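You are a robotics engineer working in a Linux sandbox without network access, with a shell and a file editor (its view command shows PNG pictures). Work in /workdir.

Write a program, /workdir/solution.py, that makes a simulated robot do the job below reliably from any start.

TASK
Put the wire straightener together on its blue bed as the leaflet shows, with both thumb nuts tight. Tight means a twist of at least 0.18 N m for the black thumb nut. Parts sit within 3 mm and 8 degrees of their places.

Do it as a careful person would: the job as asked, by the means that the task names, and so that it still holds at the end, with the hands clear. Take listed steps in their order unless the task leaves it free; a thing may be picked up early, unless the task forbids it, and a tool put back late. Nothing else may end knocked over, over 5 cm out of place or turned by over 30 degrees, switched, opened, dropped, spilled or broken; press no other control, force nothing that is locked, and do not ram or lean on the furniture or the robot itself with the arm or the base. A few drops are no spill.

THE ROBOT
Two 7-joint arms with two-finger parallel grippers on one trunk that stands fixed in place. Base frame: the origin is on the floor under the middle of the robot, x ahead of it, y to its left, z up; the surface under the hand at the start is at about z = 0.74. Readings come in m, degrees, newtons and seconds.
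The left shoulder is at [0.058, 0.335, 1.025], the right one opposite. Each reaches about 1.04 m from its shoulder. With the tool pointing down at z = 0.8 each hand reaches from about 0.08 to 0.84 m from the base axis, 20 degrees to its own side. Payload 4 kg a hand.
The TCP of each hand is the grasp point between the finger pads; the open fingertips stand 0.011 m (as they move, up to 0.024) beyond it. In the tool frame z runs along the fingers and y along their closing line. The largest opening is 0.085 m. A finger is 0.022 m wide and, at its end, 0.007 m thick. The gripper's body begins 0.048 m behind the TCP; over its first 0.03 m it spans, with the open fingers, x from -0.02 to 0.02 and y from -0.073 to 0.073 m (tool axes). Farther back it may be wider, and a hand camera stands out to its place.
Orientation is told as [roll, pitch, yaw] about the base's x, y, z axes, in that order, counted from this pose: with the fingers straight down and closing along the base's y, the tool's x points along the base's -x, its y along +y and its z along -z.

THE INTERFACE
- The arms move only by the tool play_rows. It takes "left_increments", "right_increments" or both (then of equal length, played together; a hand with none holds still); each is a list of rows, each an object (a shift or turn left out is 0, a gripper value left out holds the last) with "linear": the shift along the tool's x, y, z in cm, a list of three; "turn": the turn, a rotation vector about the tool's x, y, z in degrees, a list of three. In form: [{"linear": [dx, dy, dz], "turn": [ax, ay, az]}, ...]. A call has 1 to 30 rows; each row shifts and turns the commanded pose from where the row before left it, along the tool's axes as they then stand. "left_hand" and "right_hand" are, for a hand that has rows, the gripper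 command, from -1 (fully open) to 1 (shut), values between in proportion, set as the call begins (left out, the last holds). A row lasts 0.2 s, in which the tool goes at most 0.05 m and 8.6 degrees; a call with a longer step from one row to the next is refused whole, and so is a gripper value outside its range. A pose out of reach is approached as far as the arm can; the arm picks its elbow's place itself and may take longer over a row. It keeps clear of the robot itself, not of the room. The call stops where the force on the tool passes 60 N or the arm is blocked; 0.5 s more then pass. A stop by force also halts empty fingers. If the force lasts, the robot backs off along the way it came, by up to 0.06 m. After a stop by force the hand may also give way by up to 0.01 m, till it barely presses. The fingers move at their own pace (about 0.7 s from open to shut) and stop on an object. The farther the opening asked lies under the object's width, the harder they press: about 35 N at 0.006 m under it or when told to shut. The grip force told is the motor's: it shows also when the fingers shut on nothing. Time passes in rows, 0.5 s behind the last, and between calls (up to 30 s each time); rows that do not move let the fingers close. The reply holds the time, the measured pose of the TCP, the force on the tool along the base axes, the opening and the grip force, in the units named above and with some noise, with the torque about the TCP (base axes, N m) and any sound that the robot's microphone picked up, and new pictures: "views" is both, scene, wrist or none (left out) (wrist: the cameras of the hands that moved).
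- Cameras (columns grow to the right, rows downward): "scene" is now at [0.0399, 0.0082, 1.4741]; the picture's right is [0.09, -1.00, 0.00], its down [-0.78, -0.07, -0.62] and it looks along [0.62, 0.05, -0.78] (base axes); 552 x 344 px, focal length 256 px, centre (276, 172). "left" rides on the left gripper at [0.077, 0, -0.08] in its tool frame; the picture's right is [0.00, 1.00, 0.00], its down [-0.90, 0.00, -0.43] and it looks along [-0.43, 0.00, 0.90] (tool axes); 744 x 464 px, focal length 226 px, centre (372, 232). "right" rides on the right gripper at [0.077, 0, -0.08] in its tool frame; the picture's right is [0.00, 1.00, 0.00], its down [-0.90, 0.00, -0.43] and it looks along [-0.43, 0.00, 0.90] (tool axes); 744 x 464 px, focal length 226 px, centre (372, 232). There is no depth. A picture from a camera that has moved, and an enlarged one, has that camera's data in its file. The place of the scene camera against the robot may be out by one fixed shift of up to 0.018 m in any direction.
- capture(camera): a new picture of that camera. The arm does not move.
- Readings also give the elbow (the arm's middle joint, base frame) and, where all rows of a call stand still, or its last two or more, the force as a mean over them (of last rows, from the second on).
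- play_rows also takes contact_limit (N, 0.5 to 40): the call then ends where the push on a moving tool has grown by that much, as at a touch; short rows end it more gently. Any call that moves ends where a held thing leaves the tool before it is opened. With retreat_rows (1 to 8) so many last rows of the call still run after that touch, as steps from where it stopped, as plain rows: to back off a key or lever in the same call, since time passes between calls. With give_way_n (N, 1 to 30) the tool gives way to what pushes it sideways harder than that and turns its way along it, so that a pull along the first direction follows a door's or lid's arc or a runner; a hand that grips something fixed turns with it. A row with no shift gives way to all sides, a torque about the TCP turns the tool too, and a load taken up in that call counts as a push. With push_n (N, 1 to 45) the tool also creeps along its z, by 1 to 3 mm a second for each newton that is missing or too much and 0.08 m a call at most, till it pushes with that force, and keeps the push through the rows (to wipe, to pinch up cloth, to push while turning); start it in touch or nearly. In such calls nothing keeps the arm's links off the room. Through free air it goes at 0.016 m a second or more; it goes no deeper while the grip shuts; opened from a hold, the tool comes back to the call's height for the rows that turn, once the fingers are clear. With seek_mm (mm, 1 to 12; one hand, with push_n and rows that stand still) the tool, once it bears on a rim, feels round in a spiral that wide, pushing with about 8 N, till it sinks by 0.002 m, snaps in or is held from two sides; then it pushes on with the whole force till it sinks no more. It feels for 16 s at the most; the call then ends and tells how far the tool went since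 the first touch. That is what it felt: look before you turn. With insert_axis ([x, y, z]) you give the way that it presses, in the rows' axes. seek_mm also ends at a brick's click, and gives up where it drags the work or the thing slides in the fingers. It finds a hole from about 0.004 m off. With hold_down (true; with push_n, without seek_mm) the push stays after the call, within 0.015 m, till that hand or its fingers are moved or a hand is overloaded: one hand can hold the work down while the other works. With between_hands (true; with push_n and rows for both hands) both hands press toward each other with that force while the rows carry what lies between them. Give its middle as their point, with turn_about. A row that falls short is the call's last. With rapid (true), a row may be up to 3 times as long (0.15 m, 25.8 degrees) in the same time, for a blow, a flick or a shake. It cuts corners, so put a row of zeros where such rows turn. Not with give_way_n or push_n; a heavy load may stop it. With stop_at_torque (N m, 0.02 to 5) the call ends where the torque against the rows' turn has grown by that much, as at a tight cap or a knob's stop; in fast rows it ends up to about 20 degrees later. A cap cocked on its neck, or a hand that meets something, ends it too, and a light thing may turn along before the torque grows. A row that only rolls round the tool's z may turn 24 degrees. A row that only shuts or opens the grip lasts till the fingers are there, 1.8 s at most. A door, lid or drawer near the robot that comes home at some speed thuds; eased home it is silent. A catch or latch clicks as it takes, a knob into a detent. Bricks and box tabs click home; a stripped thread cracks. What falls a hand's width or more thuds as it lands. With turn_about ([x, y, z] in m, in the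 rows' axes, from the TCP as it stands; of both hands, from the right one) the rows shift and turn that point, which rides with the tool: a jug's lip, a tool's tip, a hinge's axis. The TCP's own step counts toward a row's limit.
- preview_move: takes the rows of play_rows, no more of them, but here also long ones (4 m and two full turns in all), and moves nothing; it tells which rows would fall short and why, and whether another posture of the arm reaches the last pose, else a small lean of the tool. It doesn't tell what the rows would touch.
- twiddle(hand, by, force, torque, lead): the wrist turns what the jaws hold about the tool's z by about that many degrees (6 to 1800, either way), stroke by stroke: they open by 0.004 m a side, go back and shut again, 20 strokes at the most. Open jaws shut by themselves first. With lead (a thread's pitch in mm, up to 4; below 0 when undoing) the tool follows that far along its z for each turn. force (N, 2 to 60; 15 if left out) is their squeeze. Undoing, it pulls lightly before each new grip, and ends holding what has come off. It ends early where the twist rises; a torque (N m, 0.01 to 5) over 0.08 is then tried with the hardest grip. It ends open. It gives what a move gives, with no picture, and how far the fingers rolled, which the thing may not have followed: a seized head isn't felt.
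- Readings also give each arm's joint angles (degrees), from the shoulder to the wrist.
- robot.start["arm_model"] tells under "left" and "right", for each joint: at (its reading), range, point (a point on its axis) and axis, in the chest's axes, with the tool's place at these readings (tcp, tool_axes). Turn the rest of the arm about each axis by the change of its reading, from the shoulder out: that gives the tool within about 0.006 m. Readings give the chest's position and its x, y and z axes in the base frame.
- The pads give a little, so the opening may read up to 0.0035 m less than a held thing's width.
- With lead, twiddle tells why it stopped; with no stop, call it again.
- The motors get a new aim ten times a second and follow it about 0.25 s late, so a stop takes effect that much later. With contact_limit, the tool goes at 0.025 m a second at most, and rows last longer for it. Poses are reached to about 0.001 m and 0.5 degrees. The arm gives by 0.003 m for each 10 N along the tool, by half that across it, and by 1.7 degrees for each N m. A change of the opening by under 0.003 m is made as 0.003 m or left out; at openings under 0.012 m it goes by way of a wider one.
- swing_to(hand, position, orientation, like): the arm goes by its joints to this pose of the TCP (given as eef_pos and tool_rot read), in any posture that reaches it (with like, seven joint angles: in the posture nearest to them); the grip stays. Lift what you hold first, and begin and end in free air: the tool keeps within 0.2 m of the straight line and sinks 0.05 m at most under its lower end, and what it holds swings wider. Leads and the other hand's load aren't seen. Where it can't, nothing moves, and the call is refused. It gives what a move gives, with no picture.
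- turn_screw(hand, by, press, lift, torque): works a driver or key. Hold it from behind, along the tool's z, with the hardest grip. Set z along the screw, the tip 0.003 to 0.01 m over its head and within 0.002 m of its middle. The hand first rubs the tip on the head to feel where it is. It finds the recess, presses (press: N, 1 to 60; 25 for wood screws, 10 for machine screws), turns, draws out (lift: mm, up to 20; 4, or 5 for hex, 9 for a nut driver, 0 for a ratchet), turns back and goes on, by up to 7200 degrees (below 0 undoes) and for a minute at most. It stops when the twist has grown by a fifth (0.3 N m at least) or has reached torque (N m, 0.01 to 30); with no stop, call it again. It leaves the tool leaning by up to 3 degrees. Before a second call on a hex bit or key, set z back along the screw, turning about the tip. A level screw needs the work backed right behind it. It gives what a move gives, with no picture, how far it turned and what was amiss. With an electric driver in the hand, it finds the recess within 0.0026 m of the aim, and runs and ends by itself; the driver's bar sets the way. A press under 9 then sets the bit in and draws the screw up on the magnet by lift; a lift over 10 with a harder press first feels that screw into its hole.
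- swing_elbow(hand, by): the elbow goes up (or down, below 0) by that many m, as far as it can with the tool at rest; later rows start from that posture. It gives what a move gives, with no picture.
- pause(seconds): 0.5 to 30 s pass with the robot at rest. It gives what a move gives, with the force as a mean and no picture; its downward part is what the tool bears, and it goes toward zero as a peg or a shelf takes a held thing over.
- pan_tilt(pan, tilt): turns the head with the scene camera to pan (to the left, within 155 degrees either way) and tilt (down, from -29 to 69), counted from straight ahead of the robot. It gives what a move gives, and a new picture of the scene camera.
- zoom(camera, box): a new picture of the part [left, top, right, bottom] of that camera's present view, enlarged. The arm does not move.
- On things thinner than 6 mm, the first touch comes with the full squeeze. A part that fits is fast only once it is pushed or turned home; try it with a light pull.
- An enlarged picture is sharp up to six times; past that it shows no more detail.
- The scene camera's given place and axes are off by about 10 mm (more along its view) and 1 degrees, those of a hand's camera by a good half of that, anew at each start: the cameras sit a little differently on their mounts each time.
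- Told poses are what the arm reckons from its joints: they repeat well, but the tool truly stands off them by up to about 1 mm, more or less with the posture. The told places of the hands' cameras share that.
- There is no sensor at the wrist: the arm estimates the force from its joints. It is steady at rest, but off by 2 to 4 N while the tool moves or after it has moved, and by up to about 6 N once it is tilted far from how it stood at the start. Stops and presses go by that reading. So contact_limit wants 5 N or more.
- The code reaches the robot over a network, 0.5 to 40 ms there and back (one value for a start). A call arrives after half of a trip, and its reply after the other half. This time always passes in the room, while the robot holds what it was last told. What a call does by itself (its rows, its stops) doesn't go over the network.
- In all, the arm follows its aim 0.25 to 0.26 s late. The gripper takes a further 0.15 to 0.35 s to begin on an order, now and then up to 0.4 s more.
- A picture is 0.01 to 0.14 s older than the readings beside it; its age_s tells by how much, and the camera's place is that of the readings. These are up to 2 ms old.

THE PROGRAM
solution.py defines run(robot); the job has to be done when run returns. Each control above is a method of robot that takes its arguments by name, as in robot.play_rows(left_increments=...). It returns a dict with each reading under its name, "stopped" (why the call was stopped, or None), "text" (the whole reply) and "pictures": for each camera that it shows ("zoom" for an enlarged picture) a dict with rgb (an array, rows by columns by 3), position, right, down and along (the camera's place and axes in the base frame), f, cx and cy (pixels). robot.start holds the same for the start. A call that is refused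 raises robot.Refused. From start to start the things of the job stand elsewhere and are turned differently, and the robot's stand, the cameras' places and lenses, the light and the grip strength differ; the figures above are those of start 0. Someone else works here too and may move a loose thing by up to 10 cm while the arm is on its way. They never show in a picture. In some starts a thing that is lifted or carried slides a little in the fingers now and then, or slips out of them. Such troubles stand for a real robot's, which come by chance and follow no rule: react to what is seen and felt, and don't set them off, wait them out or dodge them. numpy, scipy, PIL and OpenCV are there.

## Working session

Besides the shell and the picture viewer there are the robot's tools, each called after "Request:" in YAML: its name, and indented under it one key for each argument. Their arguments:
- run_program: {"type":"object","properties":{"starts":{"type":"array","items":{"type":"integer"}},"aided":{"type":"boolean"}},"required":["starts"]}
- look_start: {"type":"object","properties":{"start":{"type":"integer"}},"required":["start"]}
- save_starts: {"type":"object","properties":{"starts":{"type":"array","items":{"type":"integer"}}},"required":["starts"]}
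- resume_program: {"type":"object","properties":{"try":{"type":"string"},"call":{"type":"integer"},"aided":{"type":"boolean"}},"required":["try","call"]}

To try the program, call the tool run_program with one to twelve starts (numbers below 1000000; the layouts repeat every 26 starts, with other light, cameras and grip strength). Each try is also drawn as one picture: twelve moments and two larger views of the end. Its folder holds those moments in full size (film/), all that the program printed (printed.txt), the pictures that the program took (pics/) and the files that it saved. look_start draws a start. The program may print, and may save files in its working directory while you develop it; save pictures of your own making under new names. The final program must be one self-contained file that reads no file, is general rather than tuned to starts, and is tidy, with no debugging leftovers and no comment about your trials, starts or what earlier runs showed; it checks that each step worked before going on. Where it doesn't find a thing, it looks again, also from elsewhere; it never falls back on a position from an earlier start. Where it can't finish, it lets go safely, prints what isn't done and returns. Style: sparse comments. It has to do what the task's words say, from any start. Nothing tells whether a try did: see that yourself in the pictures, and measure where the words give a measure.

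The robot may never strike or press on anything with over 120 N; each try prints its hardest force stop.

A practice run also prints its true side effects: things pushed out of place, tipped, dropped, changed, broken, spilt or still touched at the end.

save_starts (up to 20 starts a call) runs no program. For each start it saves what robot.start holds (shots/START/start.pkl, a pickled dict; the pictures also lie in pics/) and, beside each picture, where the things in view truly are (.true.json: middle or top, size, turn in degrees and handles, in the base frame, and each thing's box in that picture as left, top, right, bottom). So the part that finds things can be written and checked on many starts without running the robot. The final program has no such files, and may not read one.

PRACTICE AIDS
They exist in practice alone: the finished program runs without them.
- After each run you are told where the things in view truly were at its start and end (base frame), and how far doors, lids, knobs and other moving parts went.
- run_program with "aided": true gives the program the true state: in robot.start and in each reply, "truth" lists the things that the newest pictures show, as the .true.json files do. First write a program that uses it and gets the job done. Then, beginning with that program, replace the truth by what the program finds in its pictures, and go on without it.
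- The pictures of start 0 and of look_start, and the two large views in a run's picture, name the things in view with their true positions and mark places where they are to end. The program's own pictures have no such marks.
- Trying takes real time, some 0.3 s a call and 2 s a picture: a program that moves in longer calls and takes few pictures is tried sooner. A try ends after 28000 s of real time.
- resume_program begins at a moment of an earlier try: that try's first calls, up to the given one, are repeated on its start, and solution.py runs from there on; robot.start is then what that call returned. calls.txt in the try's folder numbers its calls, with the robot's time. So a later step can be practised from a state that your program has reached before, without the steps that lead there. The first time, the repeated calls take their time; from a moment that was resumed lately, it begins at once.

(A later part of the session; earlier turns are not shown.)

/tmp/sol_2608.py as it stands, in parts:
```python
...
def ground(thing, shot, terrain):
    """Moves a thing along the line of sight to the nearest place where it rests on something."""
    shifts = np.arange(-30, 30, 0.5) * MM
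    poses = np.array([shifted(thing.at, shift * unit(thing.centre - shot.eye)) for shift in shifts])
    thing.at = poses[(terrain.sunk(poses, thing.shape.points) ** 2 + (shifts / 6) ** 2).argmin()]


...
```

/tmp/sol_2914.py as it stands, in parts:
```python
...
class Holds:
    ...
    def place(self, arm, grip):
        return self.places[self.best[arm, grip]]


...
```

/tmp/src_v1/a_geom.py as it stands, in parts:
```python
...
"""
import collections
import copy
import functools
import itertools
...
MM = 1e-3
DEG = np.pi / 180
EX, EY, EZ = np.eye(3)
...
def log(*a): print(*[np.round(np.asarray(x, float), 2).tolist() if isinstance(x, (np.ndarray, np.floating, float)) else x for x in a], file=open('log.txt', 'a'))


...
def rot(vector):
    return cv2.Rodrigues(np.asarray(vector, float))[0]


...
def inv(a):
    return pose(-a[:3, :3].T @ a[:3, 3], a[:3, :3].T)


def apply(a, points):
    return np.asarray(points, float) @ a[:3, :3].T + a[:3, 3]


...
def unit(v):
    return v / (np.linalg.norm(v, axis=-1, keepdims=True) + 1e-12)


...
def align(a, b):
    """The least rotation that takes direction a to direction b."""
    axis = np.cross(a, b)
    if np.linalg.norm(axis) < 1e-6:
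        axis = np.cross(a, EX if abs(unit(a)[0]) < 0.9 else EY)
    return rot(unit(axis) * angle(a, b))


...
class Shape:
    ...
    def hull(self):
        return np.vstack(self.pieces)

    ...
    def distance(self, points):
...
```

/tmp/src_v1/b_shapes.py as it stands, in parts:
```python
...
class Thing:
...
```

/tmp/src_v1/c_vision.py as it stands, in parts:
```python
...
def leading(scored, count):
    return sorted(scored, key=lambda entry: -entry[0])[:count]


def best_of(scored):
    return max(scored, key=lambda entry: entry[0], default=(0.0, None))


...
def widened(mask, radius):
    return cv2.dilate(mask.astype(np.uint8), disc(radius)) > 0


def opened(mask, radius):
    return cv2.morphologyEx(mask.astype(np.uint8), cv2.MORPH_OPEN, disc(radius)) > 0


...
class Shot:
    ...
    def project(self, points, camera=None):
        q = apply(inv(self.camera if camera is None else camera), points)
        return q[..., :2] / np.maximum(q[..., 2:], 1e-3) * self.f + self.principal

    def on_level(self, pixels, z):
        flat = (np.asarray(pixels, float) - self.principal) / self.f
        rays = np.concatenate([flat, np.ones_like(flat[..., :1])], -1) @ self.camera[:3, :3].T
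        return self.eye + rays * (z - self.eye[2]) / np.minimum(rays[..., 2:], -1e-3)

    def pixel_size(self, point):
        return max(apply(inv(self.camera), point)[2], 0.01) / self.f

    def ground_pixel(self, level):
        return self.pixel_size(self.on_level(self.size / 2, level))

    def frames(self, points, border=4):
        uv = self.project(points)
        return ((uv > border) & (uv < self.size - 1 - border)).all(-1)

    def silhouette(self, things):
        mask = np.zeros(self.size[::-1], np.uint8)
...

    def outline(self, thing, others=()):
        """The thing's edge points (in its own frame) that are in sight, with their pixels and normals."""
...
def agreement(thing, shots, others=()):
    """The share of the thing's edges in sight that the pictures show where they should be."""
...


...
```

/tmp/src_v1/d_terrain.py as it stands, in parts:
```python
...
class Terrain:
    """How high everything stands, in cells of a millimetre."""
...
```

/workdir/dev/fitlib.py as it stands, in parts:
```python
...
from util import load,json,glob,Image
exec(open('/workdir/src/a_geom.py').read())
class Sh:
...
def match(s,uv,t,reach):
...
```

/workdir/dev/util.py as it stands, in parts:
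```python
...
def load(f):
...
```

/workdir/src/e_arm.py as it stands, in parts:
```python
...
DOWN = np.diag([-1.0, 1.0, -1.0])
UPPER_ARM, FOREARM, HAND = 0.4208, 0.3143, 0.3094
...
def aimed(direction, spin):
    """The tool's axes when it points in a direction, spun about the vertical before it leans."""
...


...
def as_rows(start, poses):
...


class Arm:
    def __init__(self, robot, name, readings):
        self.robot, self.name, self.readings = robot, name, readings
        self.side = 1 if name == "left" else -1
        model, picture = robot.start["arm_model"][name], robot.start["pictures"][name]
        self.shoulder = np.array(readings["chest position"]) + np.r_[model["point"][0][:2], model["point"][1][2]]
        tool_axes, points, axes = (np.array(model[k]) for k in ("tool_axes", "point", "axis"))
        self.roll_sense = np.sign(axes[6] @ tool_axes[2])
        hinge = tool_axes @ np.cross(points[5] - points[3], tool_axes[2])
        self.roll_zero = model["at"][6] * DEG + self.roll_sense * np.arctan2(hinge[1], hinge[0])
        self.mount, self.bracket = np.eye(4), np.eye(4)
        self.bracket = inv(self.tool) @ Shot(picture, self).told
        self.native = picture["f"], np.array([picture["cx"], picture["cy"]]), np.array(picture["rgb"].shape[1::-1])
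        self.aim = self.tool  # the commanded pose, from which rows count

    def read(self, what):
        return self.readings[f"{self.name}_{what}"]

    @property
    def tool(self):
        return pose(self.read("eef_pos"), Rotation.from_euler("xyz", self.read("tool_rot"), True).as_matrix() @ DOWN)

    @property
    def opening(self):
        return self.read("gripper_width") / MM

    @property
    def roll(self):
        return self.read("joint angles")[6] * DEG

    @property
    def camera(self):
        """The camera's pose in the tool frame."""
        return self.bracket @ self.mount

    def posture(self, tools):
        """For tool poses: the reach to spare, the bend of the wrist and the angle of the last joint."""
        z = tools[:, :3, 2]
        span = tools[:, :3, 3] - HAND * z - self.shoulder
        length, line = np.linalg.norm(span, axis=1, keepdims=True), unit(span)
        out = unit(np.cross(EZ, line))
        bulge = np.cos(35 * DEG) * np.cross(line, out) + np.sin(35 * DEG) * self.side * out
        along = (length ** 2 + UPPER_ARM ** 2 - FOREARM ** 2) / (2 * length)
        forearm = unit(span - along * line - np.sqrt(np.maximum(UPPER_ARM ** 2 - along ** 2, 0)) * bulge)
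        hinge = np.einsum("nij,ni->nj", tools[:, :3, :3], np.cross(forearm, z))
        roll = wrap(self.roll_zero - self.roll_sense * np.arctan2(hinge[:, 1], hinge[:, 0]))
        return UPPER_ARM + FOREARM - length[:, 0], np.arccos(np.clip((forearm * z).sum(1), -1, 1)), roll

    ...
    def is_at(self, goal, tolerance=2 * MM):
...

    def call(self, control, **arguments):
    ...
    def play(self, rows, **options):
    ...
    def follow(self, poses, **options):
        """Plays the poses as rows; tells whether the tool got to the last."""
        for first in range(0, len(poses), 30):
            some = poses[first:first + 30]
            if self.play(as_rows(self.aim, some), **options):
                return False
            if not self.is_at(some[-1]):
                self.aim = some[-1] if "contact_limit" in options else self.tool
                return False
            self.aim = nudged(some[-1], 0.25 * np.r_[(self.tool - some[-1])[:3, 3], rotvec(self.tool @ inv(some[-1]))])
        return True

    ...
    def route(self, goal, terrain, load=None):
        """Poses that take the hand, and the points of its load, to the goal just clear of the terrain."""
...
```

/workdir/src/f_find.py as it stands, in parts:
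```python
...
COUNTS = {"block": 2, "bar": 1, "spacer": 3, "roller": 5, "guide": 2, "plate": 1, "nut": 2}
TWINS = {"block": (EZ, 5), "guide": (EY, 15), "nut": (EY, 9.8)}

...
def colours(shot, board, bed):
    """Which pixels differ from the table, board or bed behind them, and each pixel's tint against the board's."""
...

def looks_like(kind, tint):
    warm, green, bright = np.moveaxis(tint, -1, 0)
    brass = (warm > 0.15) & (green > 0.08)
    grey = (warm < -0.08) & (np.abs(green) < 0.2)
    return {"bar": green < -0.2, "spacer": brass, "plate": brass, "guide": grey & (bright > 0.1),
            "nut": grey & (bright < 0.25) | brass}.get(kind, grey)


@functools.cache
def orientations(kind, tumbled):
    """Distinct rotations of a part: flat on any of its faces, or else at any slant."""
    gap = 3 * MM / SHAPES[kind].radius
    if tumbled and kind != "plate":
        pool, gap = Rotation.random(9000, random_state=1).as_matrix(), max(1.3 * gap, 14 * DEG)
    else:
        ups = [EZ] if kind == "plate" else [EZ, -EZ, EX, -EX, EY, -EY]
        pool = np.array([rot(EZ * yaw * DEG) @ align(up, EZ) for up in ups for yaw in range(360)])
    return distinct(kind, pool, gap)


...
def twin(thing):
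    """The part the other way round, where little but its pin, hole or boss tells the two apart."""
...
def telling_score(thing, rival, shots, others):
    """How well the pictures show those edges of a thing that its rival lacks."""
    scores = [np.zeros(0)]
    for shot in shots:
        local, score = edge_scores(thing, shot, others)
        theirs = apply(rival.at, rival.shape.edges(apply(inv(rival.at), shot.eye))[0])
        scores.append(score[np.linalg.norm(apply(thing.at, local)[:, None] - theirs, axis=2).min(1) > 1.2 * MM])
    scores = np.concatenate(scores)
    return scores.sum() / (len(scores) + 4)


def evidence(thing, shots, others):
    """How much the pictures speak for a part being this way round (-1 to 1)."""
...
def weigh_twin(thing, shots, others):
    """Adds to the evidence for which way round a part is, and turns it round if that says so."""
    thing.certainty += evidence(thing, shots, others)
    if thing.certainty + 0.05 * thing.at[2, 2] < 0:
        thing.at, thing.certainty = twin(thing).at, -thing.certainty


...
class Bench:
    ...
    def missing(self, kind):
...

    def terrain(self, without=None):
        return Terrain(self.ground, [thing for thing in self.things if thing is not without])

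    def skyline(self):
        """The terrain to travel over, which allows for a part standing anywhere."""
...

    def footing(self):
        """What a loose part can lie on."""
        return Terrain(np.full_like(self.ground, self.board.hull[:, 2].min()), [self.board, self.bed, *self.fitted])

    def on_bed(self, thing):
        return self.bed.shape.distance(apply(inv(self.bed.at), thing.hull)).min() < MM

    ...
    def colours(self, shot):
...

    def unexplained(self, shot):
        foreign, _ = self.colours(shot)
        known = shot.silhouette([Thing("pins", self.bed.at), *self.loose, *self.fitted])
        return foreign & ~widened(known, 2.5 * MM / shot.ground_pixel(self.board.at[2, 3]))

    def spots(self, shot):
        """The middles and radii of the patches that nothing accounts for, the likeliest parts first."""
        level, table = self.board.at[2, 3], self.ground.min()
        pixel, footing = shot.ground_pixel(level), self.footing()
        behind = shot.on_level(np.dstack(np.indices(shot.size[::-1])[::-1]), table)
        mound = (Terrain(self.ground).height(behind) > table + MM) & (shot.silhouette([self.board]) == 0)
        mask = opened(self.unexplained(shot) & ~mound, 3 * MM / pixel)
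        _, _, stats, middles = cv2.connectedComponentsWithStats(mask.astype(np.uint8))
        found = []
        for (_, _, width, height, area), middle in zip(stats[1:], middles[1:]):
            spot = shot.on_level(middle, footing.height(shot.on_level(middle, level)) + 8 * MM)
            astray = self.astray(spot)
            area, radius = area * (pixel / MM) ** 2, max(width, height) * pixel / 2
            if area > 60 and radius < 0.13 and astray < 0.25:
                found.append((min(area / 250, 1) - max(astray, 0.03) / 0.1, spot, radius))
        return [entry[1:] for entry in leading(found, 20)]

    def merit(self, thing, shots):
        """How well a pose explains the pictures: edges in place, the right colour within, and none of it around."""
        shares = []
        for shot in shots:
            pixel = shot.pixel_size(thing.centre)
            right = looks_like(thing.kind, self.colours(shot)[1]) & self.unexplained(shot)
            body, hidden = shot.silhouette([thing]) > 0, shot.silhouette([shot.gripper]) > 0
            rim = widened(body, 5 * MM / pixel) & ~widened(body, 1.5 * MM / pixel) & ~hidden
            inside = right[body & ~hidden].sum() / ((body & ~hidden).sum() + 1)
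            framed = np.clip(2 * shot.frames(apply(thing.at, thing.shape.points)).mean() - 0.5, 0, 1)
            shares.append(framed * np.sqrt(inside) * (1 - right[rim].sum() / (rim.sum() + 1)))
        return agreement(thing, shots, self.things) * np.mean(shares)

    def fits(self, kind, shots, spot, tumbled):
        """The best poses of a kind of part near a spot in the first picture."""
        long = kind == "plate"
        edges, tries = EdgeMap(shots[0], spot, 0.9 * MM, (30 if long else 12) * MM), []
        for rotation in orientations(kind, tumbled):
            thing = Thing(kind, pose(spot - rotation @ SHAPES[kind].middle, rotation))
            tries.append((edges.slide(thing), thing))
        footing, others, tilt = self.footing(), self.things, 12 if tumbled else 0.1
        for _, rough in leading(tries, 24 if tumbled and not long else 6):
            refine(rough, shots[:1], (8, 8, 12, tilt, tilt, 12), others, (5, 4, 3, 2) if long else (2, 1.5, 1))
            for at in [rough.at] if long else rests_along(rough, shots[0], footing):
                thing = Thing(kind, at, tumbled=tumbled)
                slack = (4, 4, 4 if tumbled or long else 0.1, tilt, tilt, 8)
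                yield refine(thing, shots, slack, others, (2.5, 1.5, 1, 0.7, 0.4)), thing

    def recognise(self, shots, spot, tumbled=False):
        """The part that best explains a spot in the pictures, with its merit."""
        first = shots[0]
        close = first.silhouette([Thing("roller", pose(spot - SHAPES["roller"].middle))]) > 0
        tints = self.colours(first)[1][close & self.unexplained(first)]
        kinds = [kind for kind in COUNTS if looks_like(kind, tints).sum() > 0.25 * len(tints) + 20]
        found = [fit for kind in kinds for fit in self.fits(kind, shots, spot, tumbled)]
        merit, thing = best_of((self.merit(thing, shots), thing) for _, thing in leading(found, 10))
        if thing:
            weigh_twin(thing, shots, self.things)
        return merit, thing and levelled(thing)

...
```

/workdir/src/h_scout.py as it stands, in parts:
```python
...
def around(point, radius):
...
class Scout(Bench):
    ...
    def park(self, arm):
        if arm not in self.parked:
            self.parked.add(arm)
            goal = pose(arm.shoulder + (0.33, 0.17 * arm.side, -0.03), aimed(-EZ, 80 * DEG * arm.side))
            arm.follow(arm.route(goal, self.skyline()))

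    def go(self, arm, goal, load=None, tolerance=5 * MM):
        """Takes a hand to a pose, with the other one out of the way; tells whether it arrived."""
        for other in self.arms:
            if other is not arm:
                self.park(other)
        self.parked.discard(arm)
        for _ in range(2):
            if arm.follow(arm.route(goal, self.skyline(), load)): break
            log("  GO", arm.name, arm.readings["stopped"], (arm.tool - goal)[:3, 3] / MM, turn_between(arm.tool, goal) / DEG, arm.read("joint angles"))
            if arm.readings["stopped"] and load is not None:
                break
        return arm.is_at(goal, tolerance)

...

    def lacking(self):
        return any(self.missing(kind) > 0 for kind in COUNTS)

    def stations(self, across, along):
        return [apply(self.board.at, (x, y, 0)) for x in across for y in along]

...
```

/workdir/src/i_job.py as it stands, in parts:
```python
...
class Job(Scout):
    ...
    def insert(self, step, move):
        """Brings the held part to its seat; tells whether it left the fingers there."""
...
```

```bash
cd /workdir && python3 - <<'EOF'
import re,glob
for f in ['runs/017_start0','runs/017_start5','runs/017_start12']:
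    L=open(f+'/log.txt').read().split('\n')
    kind=None
    for i,l in enumerate(L):
        m=re.match(r'^([a-z]+) \(.*(left|right).*lean (\S+) (\S+)',l)
        if m: kind=m.groups()
        if l.startswith('  short'):
            v=lambda s,k=0: re.findall(r'\[[^\]]*\]',s)[k]
            seek=v(L[i+1]) if 'SEEK' in L[i+1] else ''
            print(kind[0],kind[1][0],kind[3],'hand',v(L[i-2]),'bed',v(L[i-1]),'short',v(l),'seek',seek)
    print()
EOF
```

```text
block r 0.0 hand [0.93, -0.68, -1.23] bed [0.9, -0.54, -0.25] short [0.02, 0.88, 1.12] seek 
block l 0.0 hand [0.65, -0.28, 0.16] bed [-2.03, 0.35, -0.6] short [-0.52, 0.27, -0.35] seek 
bar r 9.0 hand [-0.19, -0.19, -0.92] bed [2.22, -0.23, 1.12] short [0.81, 1.4, 9.43] seek [-1.09, -0.6, -1.17]
spacer l 0.0 hand [-0.51, -0.2, 0.84] bed [-1.41, 0.04, -1.26] short [0.09, -0.47, 0.35] seek 
spacer l 0.0 hand [0.53, -0.31, 0.65] bed [-0.45, 0.27, 0.1] short [0.63, 0.14, -0.1] seek 
spacer l 0.0 hand [0.69, -0.3, -0.5] bed [0.33, 0.12, -0.34] short [-0.02, -0.28, -0.03] seek 
roller l 0.0 hand [0.41, -0.33, -0.07] bed [0.31, -0.04, -0.21] short [0.52, -0.21, 0.24] seek 
roller l 0.0 hand [0.49, -0.28, -0.72] bed [0.22, 0.27, -0.18] short [0.16, 0.08, -0.08] seek 
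roller l 0.0 hand [0.21, -0.28, -0.41] bed [-0.36, 0.04, 0.16] short [0.16, -0.04, -0.02] seek 
roller l 0.0 hand [0.32, -0.31, 0.62] bed [-0.34, 0.07, -0.25] short [-1.16, -0.38, 16.23] seek [1.44, 0.52, -0.47]
roller l 0.0 hand [-0.38, -0.27, 0.05] bed [-0.26, -0.03, 0.04] short [-0.55, 0.31, -0.1] seek 
guide r 0.0 hand [-0.95, -0.56, -0.36] bed [2.5, -0.36, 1.24] short [0.95, 0.26, 7.83] seek [-2.25, 1.26, -1.07]
guide l 0.0 hand [1.59, -0.33, -1.84] bed [-1.88, 0.71, -0.87] short [0.2, -0.38, 1.34] seek 
plate r 0.0 hand [0.09, -0.7, 0.34] bed [1.86, -0.15, 0.72] short [0.67, 0.49, 16.15] seek [-0.53, -1.01, 0.25]
nut r 0.0 hand [-1.24, -0.7, 1.09] bed [0.03, 0.41, -0.75] short [-0.23, 0.1, 4.77] seek [-1.23, 1.8, -0.33]
nut l 0.0 hand [0.35, -0.26, 0.56] bed [-1.46, 0.16, -0.39] short [0.58, 0.22, -0.42] seek 

block l 0.0 hand [0.11, -0.06, -0.33] bed [-0.13, 0.12, 0.27] short [0.74, -0.43, -0.11] seek 
block l 0.0 hand [0.3, -0.06, 0.17] bed [-0.26, 0.19, 0.13] short [0.71, -0.19, 0.4] seek 
bar l 0.0 hand [0.3, -0.01, -1.15] bed [-0.11, -0.19, -0.09] short [1.37, -0.21, 5.52] seek [-0.83, -0.11, 0.62]
spacer l 0.0 hand [-0.23, 0.0, -0.29] bed [-0.29, 0.52, 0.06] short [-0.17, -0.65, -0.09] seek 
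spacer l 0.0 hand [-0.55, -0.01, -0.28] bed [-0.09, 0.21, -0.07] short [0.2, -0.76, 24.4] seek [-1.1, 0.14, -0.0]
spacer l 0.0 hand [0.5, 0.03, -0.46] bed [0.26, 0.28, -0.04] short [-0.08, -0.51, 0.0] seek 
roller l 0.0 hand [0.43, 0.0, -0.11] bed [0.15, 0.13, 0.12] short [-0.83, -0.19, -0.56] seek 
roller l 0.0 hand [1.04, -0.01, 0.22] bed [-0.12, 0.02, -0.04] short [-0.11, 0.04, -0.02] seek 
roller l 0.0 hand [-0.1, 0.06, 0.61] bed [0.06, -0.49, -0.13] short [0.17, 0.06, -0.07] seek 
roller l 0.0 hand [0.54, 0.01, -0.42] bed [0.07, 0.29, -0.08] short [-0.01, 0.11, 0.2] seek 
roller l 0.0 hand [-0.72, -0.02, -0.24] bed [0.09, 0.08, 0.27] short [0.14, -0.15, -0.27] seek 
guide l 0.0 hand [-0.04, 0.02, -0.56] bed [0.07, -0.16, 0.24] short [-0.58, -0.05, -0.55] seek 
guide l 0.0 hand [-0.36, 0.04, 0.53] bed [0.19, 0.61, 0.29] short [-0.27, 0.16, 6.96] seek [-0.77, -0.44, -1.24]
plate r 0.0 hand [-0.35, -0.8, 1.01] bed [-1.34, -4.93, 0.3] short [0.34, -0.93, 15.9] seek [0.34, 1.07, -0.1]
nut r 0.0 hand [-0.27, -0.84, 0.51] bed [0.49, 0.12, -0.04] short [0.23, -0.69, 3.86] seek [-0.27, 1.81, -0.24]
nut l 9.0 hand [0.13, 0.08, -0.1] bed [0.23, -0.46, 0.98] short [-0.28, 0.03, 1.73] seek 

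block l 0.0 hand [-0.28, -0.61, -0.47] bed [-0.13, 0.17, -0.05] short [-0.15, 0.72, -0.13] seek 
block l 0.0 hand [-0.27, -0.65, -0.38] bed [-0.16, -0.04, -0.05] short [0.85, 0.97, 0.06] seek 
bar r 0.0 hand [-0.05, 0.35, -0.85] bed [-0.69, 1.34, 0.69] short [0.8, 0.01, -0.17] seek 
spacer l 9.0 hand [0.96, -0.57, 0.66] bed [1.18, -1.58, -0.61] short [-0.15, -0.93, 26.13] seek [-0.05, 2.17, -0.27]
spacer l 0.0 hand [0.44, -0.61, -0.63] bed [-0.12, -0.11, -0.11] short [1.0, -0.85, 26.03] seek [0.0, 1.65, -0.37]
spacer l 0.0 hand [-1.41, -0.5, -0.5] bed [0.15, -0.18, 0.42] short [2.02, -0.34, 26.06] seek [-1.18, 0.76, -0.34]
roller l 10.0 hand [-0.56, -0.52, -0.83] bed [0.03, -0.17, -0.45] short [0.56, -0.28, 16.19] seek [-0.04, 1.82, -0.41]
roller l 9.0 hand [-0.9, -0.5, -0.46] bed [-0.62, -0.11, -0.53] short [0.37, 0.86, 0.63] seek 
roller l 9.0 hand [-0.51, -0.49, -0.51] bed [-0.04, 0.33, -0.07] short [0.61, -0.06, 0.64] seek 
roller l 0.0 hand [-0.64, -0.55, -0.36] bed [0.27, -0.08, 0.34] short [-0.11, 0.4, 0.32] seek 
roller l 0.0 hand [-0.63, -0.57, -0.68] bed [0.2, -0.07, 0.18] short [0.3, 0.51, 14.64] seek [-3.2, 1.11, 0.54]
guide r 0.0 hand [0.23, 0.13, 0.41] bed [-0.44, 1.33, 0.96] short [-0.12, -0.55, -0.72] seek 
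guide r 0.0 hand [-0.66, 0.31, -0.13] bed [-0.28, 0.1, -0.38] short [0.02, 0.2, 0.29] seek 
guide l 0.0 hand [-1.1, -0.18, 0.66] bed [0.5, -2.18, -0.28] short [0.34, 0.25, 6.97] seek [-1.16, 0.45, -1.03]
plate r 0.0 hand [-0.5, 0.34, 0.73] bed [0.16, -2.67, 1.66] short [-0.17, 0.53, 16.35] seek [1.03, 2.63, 0.15]
nut r 0.0 hand [-0.28, 0.32, 0.64] bed [0.27, 0.87, -0.55] short [0.44, 0.34, 2.94] seek [-0.36, -0.26, -1.46]
nut r 9.0 hand [0.34, 0.34, -0.1] bed [0.71, -0.43, 1.22] short [-0.41, -1.05, -1.26] seek 
```

```bash
cd /workdir && cp -r src /tmp/src_v2 && python3 - <<'EOF'
import re
def sub(f, a, b, n=1):
    s = open(f).read()
    assert s.count(a) >= 1, (f, a)
    assert n != 1 or s.count(a) == 1, (f, a, s.count(a))
    open(f, 'w').write(s.replace(a, b))

f = 'src/e_arm.py'
sub(f, '''        self.aim = self.tool  # the commanded pose, from which rows count
''', '''        self.aim = self.tool  # the commanded pose, from which rows count
        self.home, self.usual_swivel = self.read("joint angles"), self.swivel + 5 * DEG
''')
sub(f, '''    @property
    def camera(self):
        """The camera's pose in the tool frame."""''', '''    @property
    def swivel(self):
        """How far the elbow is swung outward from its highest place."""
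        line = unit(apply(self.tool, -HAND * EZ) - self.shoulder)
        out, elbow = unit(np.cross(EZ, line)), self.read("elbow") - self.shoulder
        return np.arctan2(self.side * elbow @ out, elbow @ np.cross(line, out))

    @property
    def tangled(self):
        """Whether the elbow has strayed or the wrist has flipped."""
        return abs(self.swivel - self.usual_swivel) > 50 * DEG or self.read("joint angles")[5] * self.home[5] < 0

    @property
    def camera(self):
        """The camera's pose in the tool frame."""''')
sub(f, "np.cos(35 * DEG) * np.cross(line, out) + np.sin(35 * DEG) * self.side * out", "np.cos(self.usual_swivel) * np.cross(line, out) + np.sin(self.usual_swivel) * self.side * out")
sub(f, '''            if self.play(as_rows(self.aim, some), **options):
                return False
''', '''            if self.play(as_rows(self.aim, some), **options) or not self.is_at(some[-1]) and self.play([{}] * 3):
                return False
''')

f = 'src/h_scout.py'
sub(f, '''            arm.follow(arm.route(goal, self.skyline()))
''', '''            arm.follow(arm.route(goal, self.skyline()))
            if arm.tangled and arm.is_at(goal, 0.05):
                log("  UNTANGLE", arm.name, arm.read("joint angles"))
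                with contextlib.suppress(arm.robot.Refused):
                    arm.call("swing_to", hand=arm.name, position=goal[:3, 3].tolist(), like=arm.home,
                             orientation=[0, 0, 80 * arm.side])
                log("  ->", arm.read("joint angles"))
''')
sub(f, '''            if other is not arm:
                self.park(other)''', '''            if other is not arm or arm.tangled and load is None:
                self.park(other)''')
sub('src/a_geom.py', "import collections\n", "import collections\nimport contextlib\n")
EOF
python3 - <<'EOF'
import sys; sys.path.insert(0,'/workdir/dev')
from off import *
for n in sorted(os.listdir('/workdir/shots'),key=int):
    st=pickle.load(open(f'/workdir/shots/{n}/start.pkl','rb'))
    J=Job(types.SimpleNamespace(start=st))
    print(n,[(round(a.swivel/DEG),round(a.roll/DEG),round(a.posture(a.tool[None])[2][0]/DEG),a.home[5]) for a in J.arms])
print(Rotation.from_matrix(aimed(-EZ,80*DEG)@DOWN).as_euler('xyz',True))
EOF
```

```text
0 [(27, 146, 142, 74.0), (33, 141, 138, 85.1)]
1 [(5, 158, 154, 85.5), (28, 142, 139, 82.8)]
2 [(6, 157, 153, 83.8), (28, 142, 139, 82.8)]
3 [(13, 160, 157, 81.4), (17, 139, 135, 76.7)]
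4 [(20, 153, 149, 82.2), (20, 142, 138, 80.7)]
5 [(49, 145, 142, 89.6), (24, 140, 137, 81.8)]
6 [(26, 144, 141, 77.1), (17, 145, 141, 80.5)]
7 [(22, 144, 140, 76.6), (30, 138, 134, 89.0)]
8 [(11, 145, 141, 80.9), (17, 145, 142, 83.6)]
9 [(6, 157, 153, 85.9), (15, 144, 141, 85.5)]
10 [(38, 147, 143, 83.3), (18, 144, 140, 80.1)]
11 [(34, 147, 144, 82.7), (10, 142, 138, 89.2)]
12 [(39, 150, 146, 80.2), (18, 141, 137, 79.7)]
[-1.12855672e-04 -1.98994999e-05  8.00000000e+01]
```

```bash
cd /workdir && cat > /tmp/sub.py <<'EOF'
def sub(f, a, b, n=1):
    f = '/workdir/' + f
    s = open(f).read()
    assert s.count(a) >= 1, (f, a)
    assert n != 1 or s.count(a) == 1, (f, a, s.count(a))
    open(f, 'w').write(s.replace(a, b))
def between(f, a, b, new):
    f = '/workdir/' + f
    s = open(f).read()
    assert s.count(a) == 1, (f, a, s.count(a))
    i = s.index(a); j = s.index(b, i) if b else len(s)
    open(f, 'w').write(s[:i] + new + s[j:])
EOF
python3 - <<'EOF'
exec(open('/tmp/sub.py').read())
sub('src/e_arm.py', "self.swivel + 5 * DEG", "(self.swivel + 20 * DEG) / 2")
f = 'src/f_find.py'
sub(f, '''TWINS = {''', '''HUES = {"block": "grey", "roller": "grey", "guide": "grey", "nut": "grey", "spacer": "brass", "plate": "yellow", "bar": "red"}
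TWINS = {''')
between(f, "def looks_like(kind, tint):", "@functools.cache\ndef orientations", '''def hues(tint):
    warm, green, _ = np.moveaxis(tint, -1, 0)
    return {"red": green < -0.2, "grey": (warm < -0.08) & (np.abs(green) < 0.2),
            "brass": (warm > 0.15) & (green > 0.08) & (green <= 0.32), "yellow": (warm > 0.15) & (green > 0.32)}


def looks_like(kind, tint):
    hue, bright = hues(tint), tint[..., 2]
    golden = hue["brass"] | hue["yellow"]
    return {"bar": hue["red"], "spacer": golden, "plate": golden, "guide": hue["grey"] & (bright > 0.1),
            "nut": hue["grey"] & (bright < 0.25) | golden}.get(kind, hue["grey"])


''')
sub(f, '''        ups = [EZ] if kind == "plate" else [EZ, -EZ, EX, -EX, EY, -EY]
        pool = np.array([rot(EZ * yaw * DEG) @ align(up, EZ) for up in ups for yaw in range(360)])''',
'''        pool = np.array([rot(EZ * yaw * DEG) @ align(up, EZ) for up in UPS[kind] for yaw in range(360)])''')
sub(f, '''TWINS = {''', '''# The directions that can point up when a part lies flat.
UPS = {"block": (EZ, EX, -EX, EY, -EY), "bar": (EZ, EX, EY), "guide": (EZ, -EZ, EX, EY), "plate": (EZ,),
       "spacer": (EZ, EX), "roller": (EZ, EX), "nut": (EZ, -EZ, EX)}
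TWINS = {''')
between(f, "        theirs = apply(rival.at", "    scores = np.concatenate(scores)", '''        apart = shot.project(apply(thing.at, local))[:, None] - shot.outline(rival, others)[1]
        scores.append(score[np.linalg.norm(apart, axis=2).min(1, initial=1e3) * shot.pixel_size(thing.centre) > MM])
''')
sub(f, "    if thing.certainty + 0.05 * thing.at[2, 2] < 0:", "    if thing.certainty + 0.025 * (thing.at[2, 2] - twin(thing).at[2, 2]) < 0:")
sub(f, '''    """Adds to the evidence for which way round a part is, and turns it round if that says so."""
    thing.certainty += evidence(thing, shots, others)
    if thing.certainty''', '''    """Adds to the evidence for which way round a part is, and turns it round if that says so."""
    thing.certainty += evidence(thing, shots, others)
    if thing.kind in TWINS and thing.certainty''')
between(f, "    def footing(self):", "    def on_bed(", '''    def footing(self):
        """What a loose part can lie on."""
        plates = [thing for thing in self.loose if thing.kind == "plate"]
        return Terrain(np.full_like(self.ground, self.board.hull[:, 2].min()), [self.board, self.bed, *self.fitted, *plates])

''')
between(f, "    def unexplained(self, shot):", "    def fits(self", '''    def unexplained(self, shot):
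        """The pixels that no known thing accounts for. On a known thing, those in the hue of a missing part."""
        left, tint = self.colours(shot)
        hue, known = hues(tint), [Thing("pins", self.bed.at), *self.loose, *self.fitted]
        wanted = {HUES[kind] for kind in COUNTS if self.missing(kind) > 0}
        for own in hue:
            covered = shot.silhouette(thing for thing in known if HUES.get(thing.kind, "grey") == own)
            covered = widened(covered, 2.5 * MM / shot.ground_pixel(self.board.at[2, 3]))
            left = left & (~covered | np.any([hue[other] for other in wanted - {own}], 0))
        return left

    def spots(self, shot):
        """The middles and radii of the patches that nothing accounts for, the likeliest parts first."""
        level, table = self.board.at[2, 3], self.ground.min()
        pixel, footing = shot.ground_pixel(level), self.footing()
        behind = shot.on_level(np.dstack(np.indices(shot.size[::-1])[::-1]), table)
        mound = (Terrain(self.ground).height(behind) > table + MM) & (shot.silhouette([self.board]) == 0)
        mask = opened(self.unexplained(shot) & ~mound, 2.5 * MM / pixel)
        _, _, stats, middles = cv2.connectedComponentsWithStats(mask.astype(np.uint8))
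        found = []
        for (_, _, width, height, area), middle in zip(stats[1:], middles[1:]):
            line = np.linspace(shot.on_level(middle, level + 0.07), shot.on_level(middle, table), 60)
            spot = line[np.argmax(line[:, 2] < footing.height(line, -7) + 8 * MM)]
            astray = self.astray(spot)
            area, radius = area * (pixel / MM) ** 2, max(width, height) * pixel / 2
            if area > 50 and radius < 0.13 and astray < 0.25:
                found.append((min(area / 250, 1) - max(astray, 0.03) / 0.1, spot, radius))
        return [entry[1:] for entry in leading(found, 20)]

    def clashes(self, thing):
        """Whether a pose would put a part inside something else."""
        points = apply(thing.at, thing.shape.points)
        return any(other.shape.distance(apply(inv(other.at), points)).min() < -3 * MM
                   or other.kind == thing.kind and np.linalg.norm(other.centre - thing.centre) < 5 * MM
                   for other in self.things)

    def merit(self, thing, shots):
        """How well a pose explains the pictures: edges in place, the right colour within, and none of it around."""
        shares = []
        for shot in shots:
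            pixel, (foreign, tint) = shot.pixel_size(thing.centre), self.colours(shot)
            right, novel = looks_like(thing.kind, tint) & foreign, self.unexplained(shot)
            body, hidden = shot.silhouette([thing]) > 0, shot.silhouette([shot.gripper]) > 0
            rim = widened(body, 5 * MM / pixel) & ~widened(body, 1.5 * MM / pixel) & ~hidden
            inside, fresh, outside = (mask[area].sum() / (area.sum() + 1) for mask, area in (
                (right, body & ~hidden), (right & novel, body & ~hidden), (right & novel, rim)))
            framed = np.clip(2 * shot.frames(apply(thing.at, thing.shape.points)).mean() - 0.5, 0, 1)
            shares.append(framed * np.sqrt(inside) * min(0.6 + 2 * fresh, 1) * (1 - outside))
        return agreement(thing, shots, self.things) * np.mean(shares)

''')
sub(f, "    def recognise(self, shots, spot, tumbled=False):", "    def recognise(self, shots, spot, kinds, tumbled=False):")
sub(f, "        kinds = [kind for kind in COUNTS if looks_like", "        kinds = [kind for kind in kinds if looks_like")
sub(f, '''        merit, thing = best_of((self.merit(thing, shots), thing) for _, thing in leading(found, 10))''',
'''        possible = [thing for _, thing in leading(found, 30) if not self.clashes(thing)]
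        merit, thing = best_of((self.merit(thing, shots), thing) for thing in possible[:10])''')
sub(f, '''    def terrain(self, without=None):''', '''    def lacking(self):
        return [kind for kind in COUNTS if self.missing(kind) > 0]

    def terrain(self, without=None):''')
sub(f, "{HUES[kind] for kind in COUNTS if self.missing(kind) > 0}", "{HUES[kind] for kind in self.lacking()}")
f = 'src/h_scout.py'
between(f, "    def lacking(self):", "    def stations", "")
EOF
grep -n "RESTS\|SIX_WAYS" src/*
```

```text
src/g_plan.py:16:RESTS = {"block": (EZ, EX, -EX, EY, -EY), "bar": (EZ, EX), "guide": (EZ, -EZ, EX, EY), "plate": (EZ,),
src/g_plan.py:122:    rotations = distinct(kind, np.array(lying(kind, RESTS[kind], spot))[:, :3, :3], 10 * DEG)
src/i_job.py:18:SIX_WAYS = (EZ, -EZ, EX, -EX, EY, -EY)
src/i_job.py:139:        ups = SIX_WAYS[:2] if kind == "plate" else SIX_WAYS
```

```bash
cd /workdir && grep -h "  seated" runs/017*/log.txt | awk '{print $2}' | sort -n | tr '\n' ' '; echo; grep -h -A12 "^block" runs/017*/log.txt | grep seated; grep -h "nut height" runs/017*/log.txt | tr '\n' ';'
```

```text
0.46 0.68 0.69 0.7 0.7 0.72 0.73 0.73 0.74 0.74 0.74 0.75 0.76 0.77 0.78 0.78 0.78 0.78 0.79 0.8 0.81 0.82 0.82 0.82 0.82 0.83 0.83 0.83 0.83 0.83 0.84 0.85 0.85 0.85 0.85 0.86 0.86 0.87 0.88 0.88 0.88 0.89 0.89 0.89 0.9 0.9 0.9 0.9 0.9 0.91 0.92 0.92 0.93 0.94 0.94 
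  seated 0.89 0.68 [0.28, -0.4, 0.12] [0.02, -0.76, 0.47]
  seated 0.89 0.73 [0.17, 0.2, 0.13] [-0.08, -0.91, 0.37]
  seated 0.82 0.54 [0.35, -0.31, 0.23] [-0.21, -0.88, 0.4]
  seated 0.9 0.69 [0.27, -0.57, -0.03] [-0.32, -0.79, -0.14]
  seated 0.89 0.72 [0.28, -0.54, -0.04] [-0.13, -0.89, 0.05]
  seated 0.9 0.75 [0.27, 0.12, -0.06] [-0.19, -1.05, 0.4]
  seated 0.9 0.74 [0.29, 0.29, -0.11] [-0.1, -1.05, 0.4]
  nut height 0.87 5.88;  nut height 0.86 3.36;  nut height 0.86 0.89;  nut height 0.85 -0.04;  nut height 0.83 -0.01;  nut height 0.71 6.08;  nut height 0.72 3.59;  nut height 0.73 1.04;  nut height 0.74 -0.14;  nut height 0.75 -0.06;  nut height 0.71 6.13;  nut height 0.74 3.42;  nut height 0.73 1.07;  nut height 0.73 0.1;  nut height 0.74 0.11;  nut height 0.76 5.78;  nut height 0.75 3.62;  nut height 0.72 1.23;  nut height 0.71 0.34;  nut height 0.7 0.33;  nut height 0.81 5.85;  nut height 0.8 3.61;  nut height 0.8 1.68;  nut height 0.82 0.73;  nut height 0.74 1.02;  nut height 0.72 5.9;  nut height 0.73 3.23;  nut height 0.72 0.84;  nut height 0.74 -0.2;  nut height 0.74 -0.24;
```

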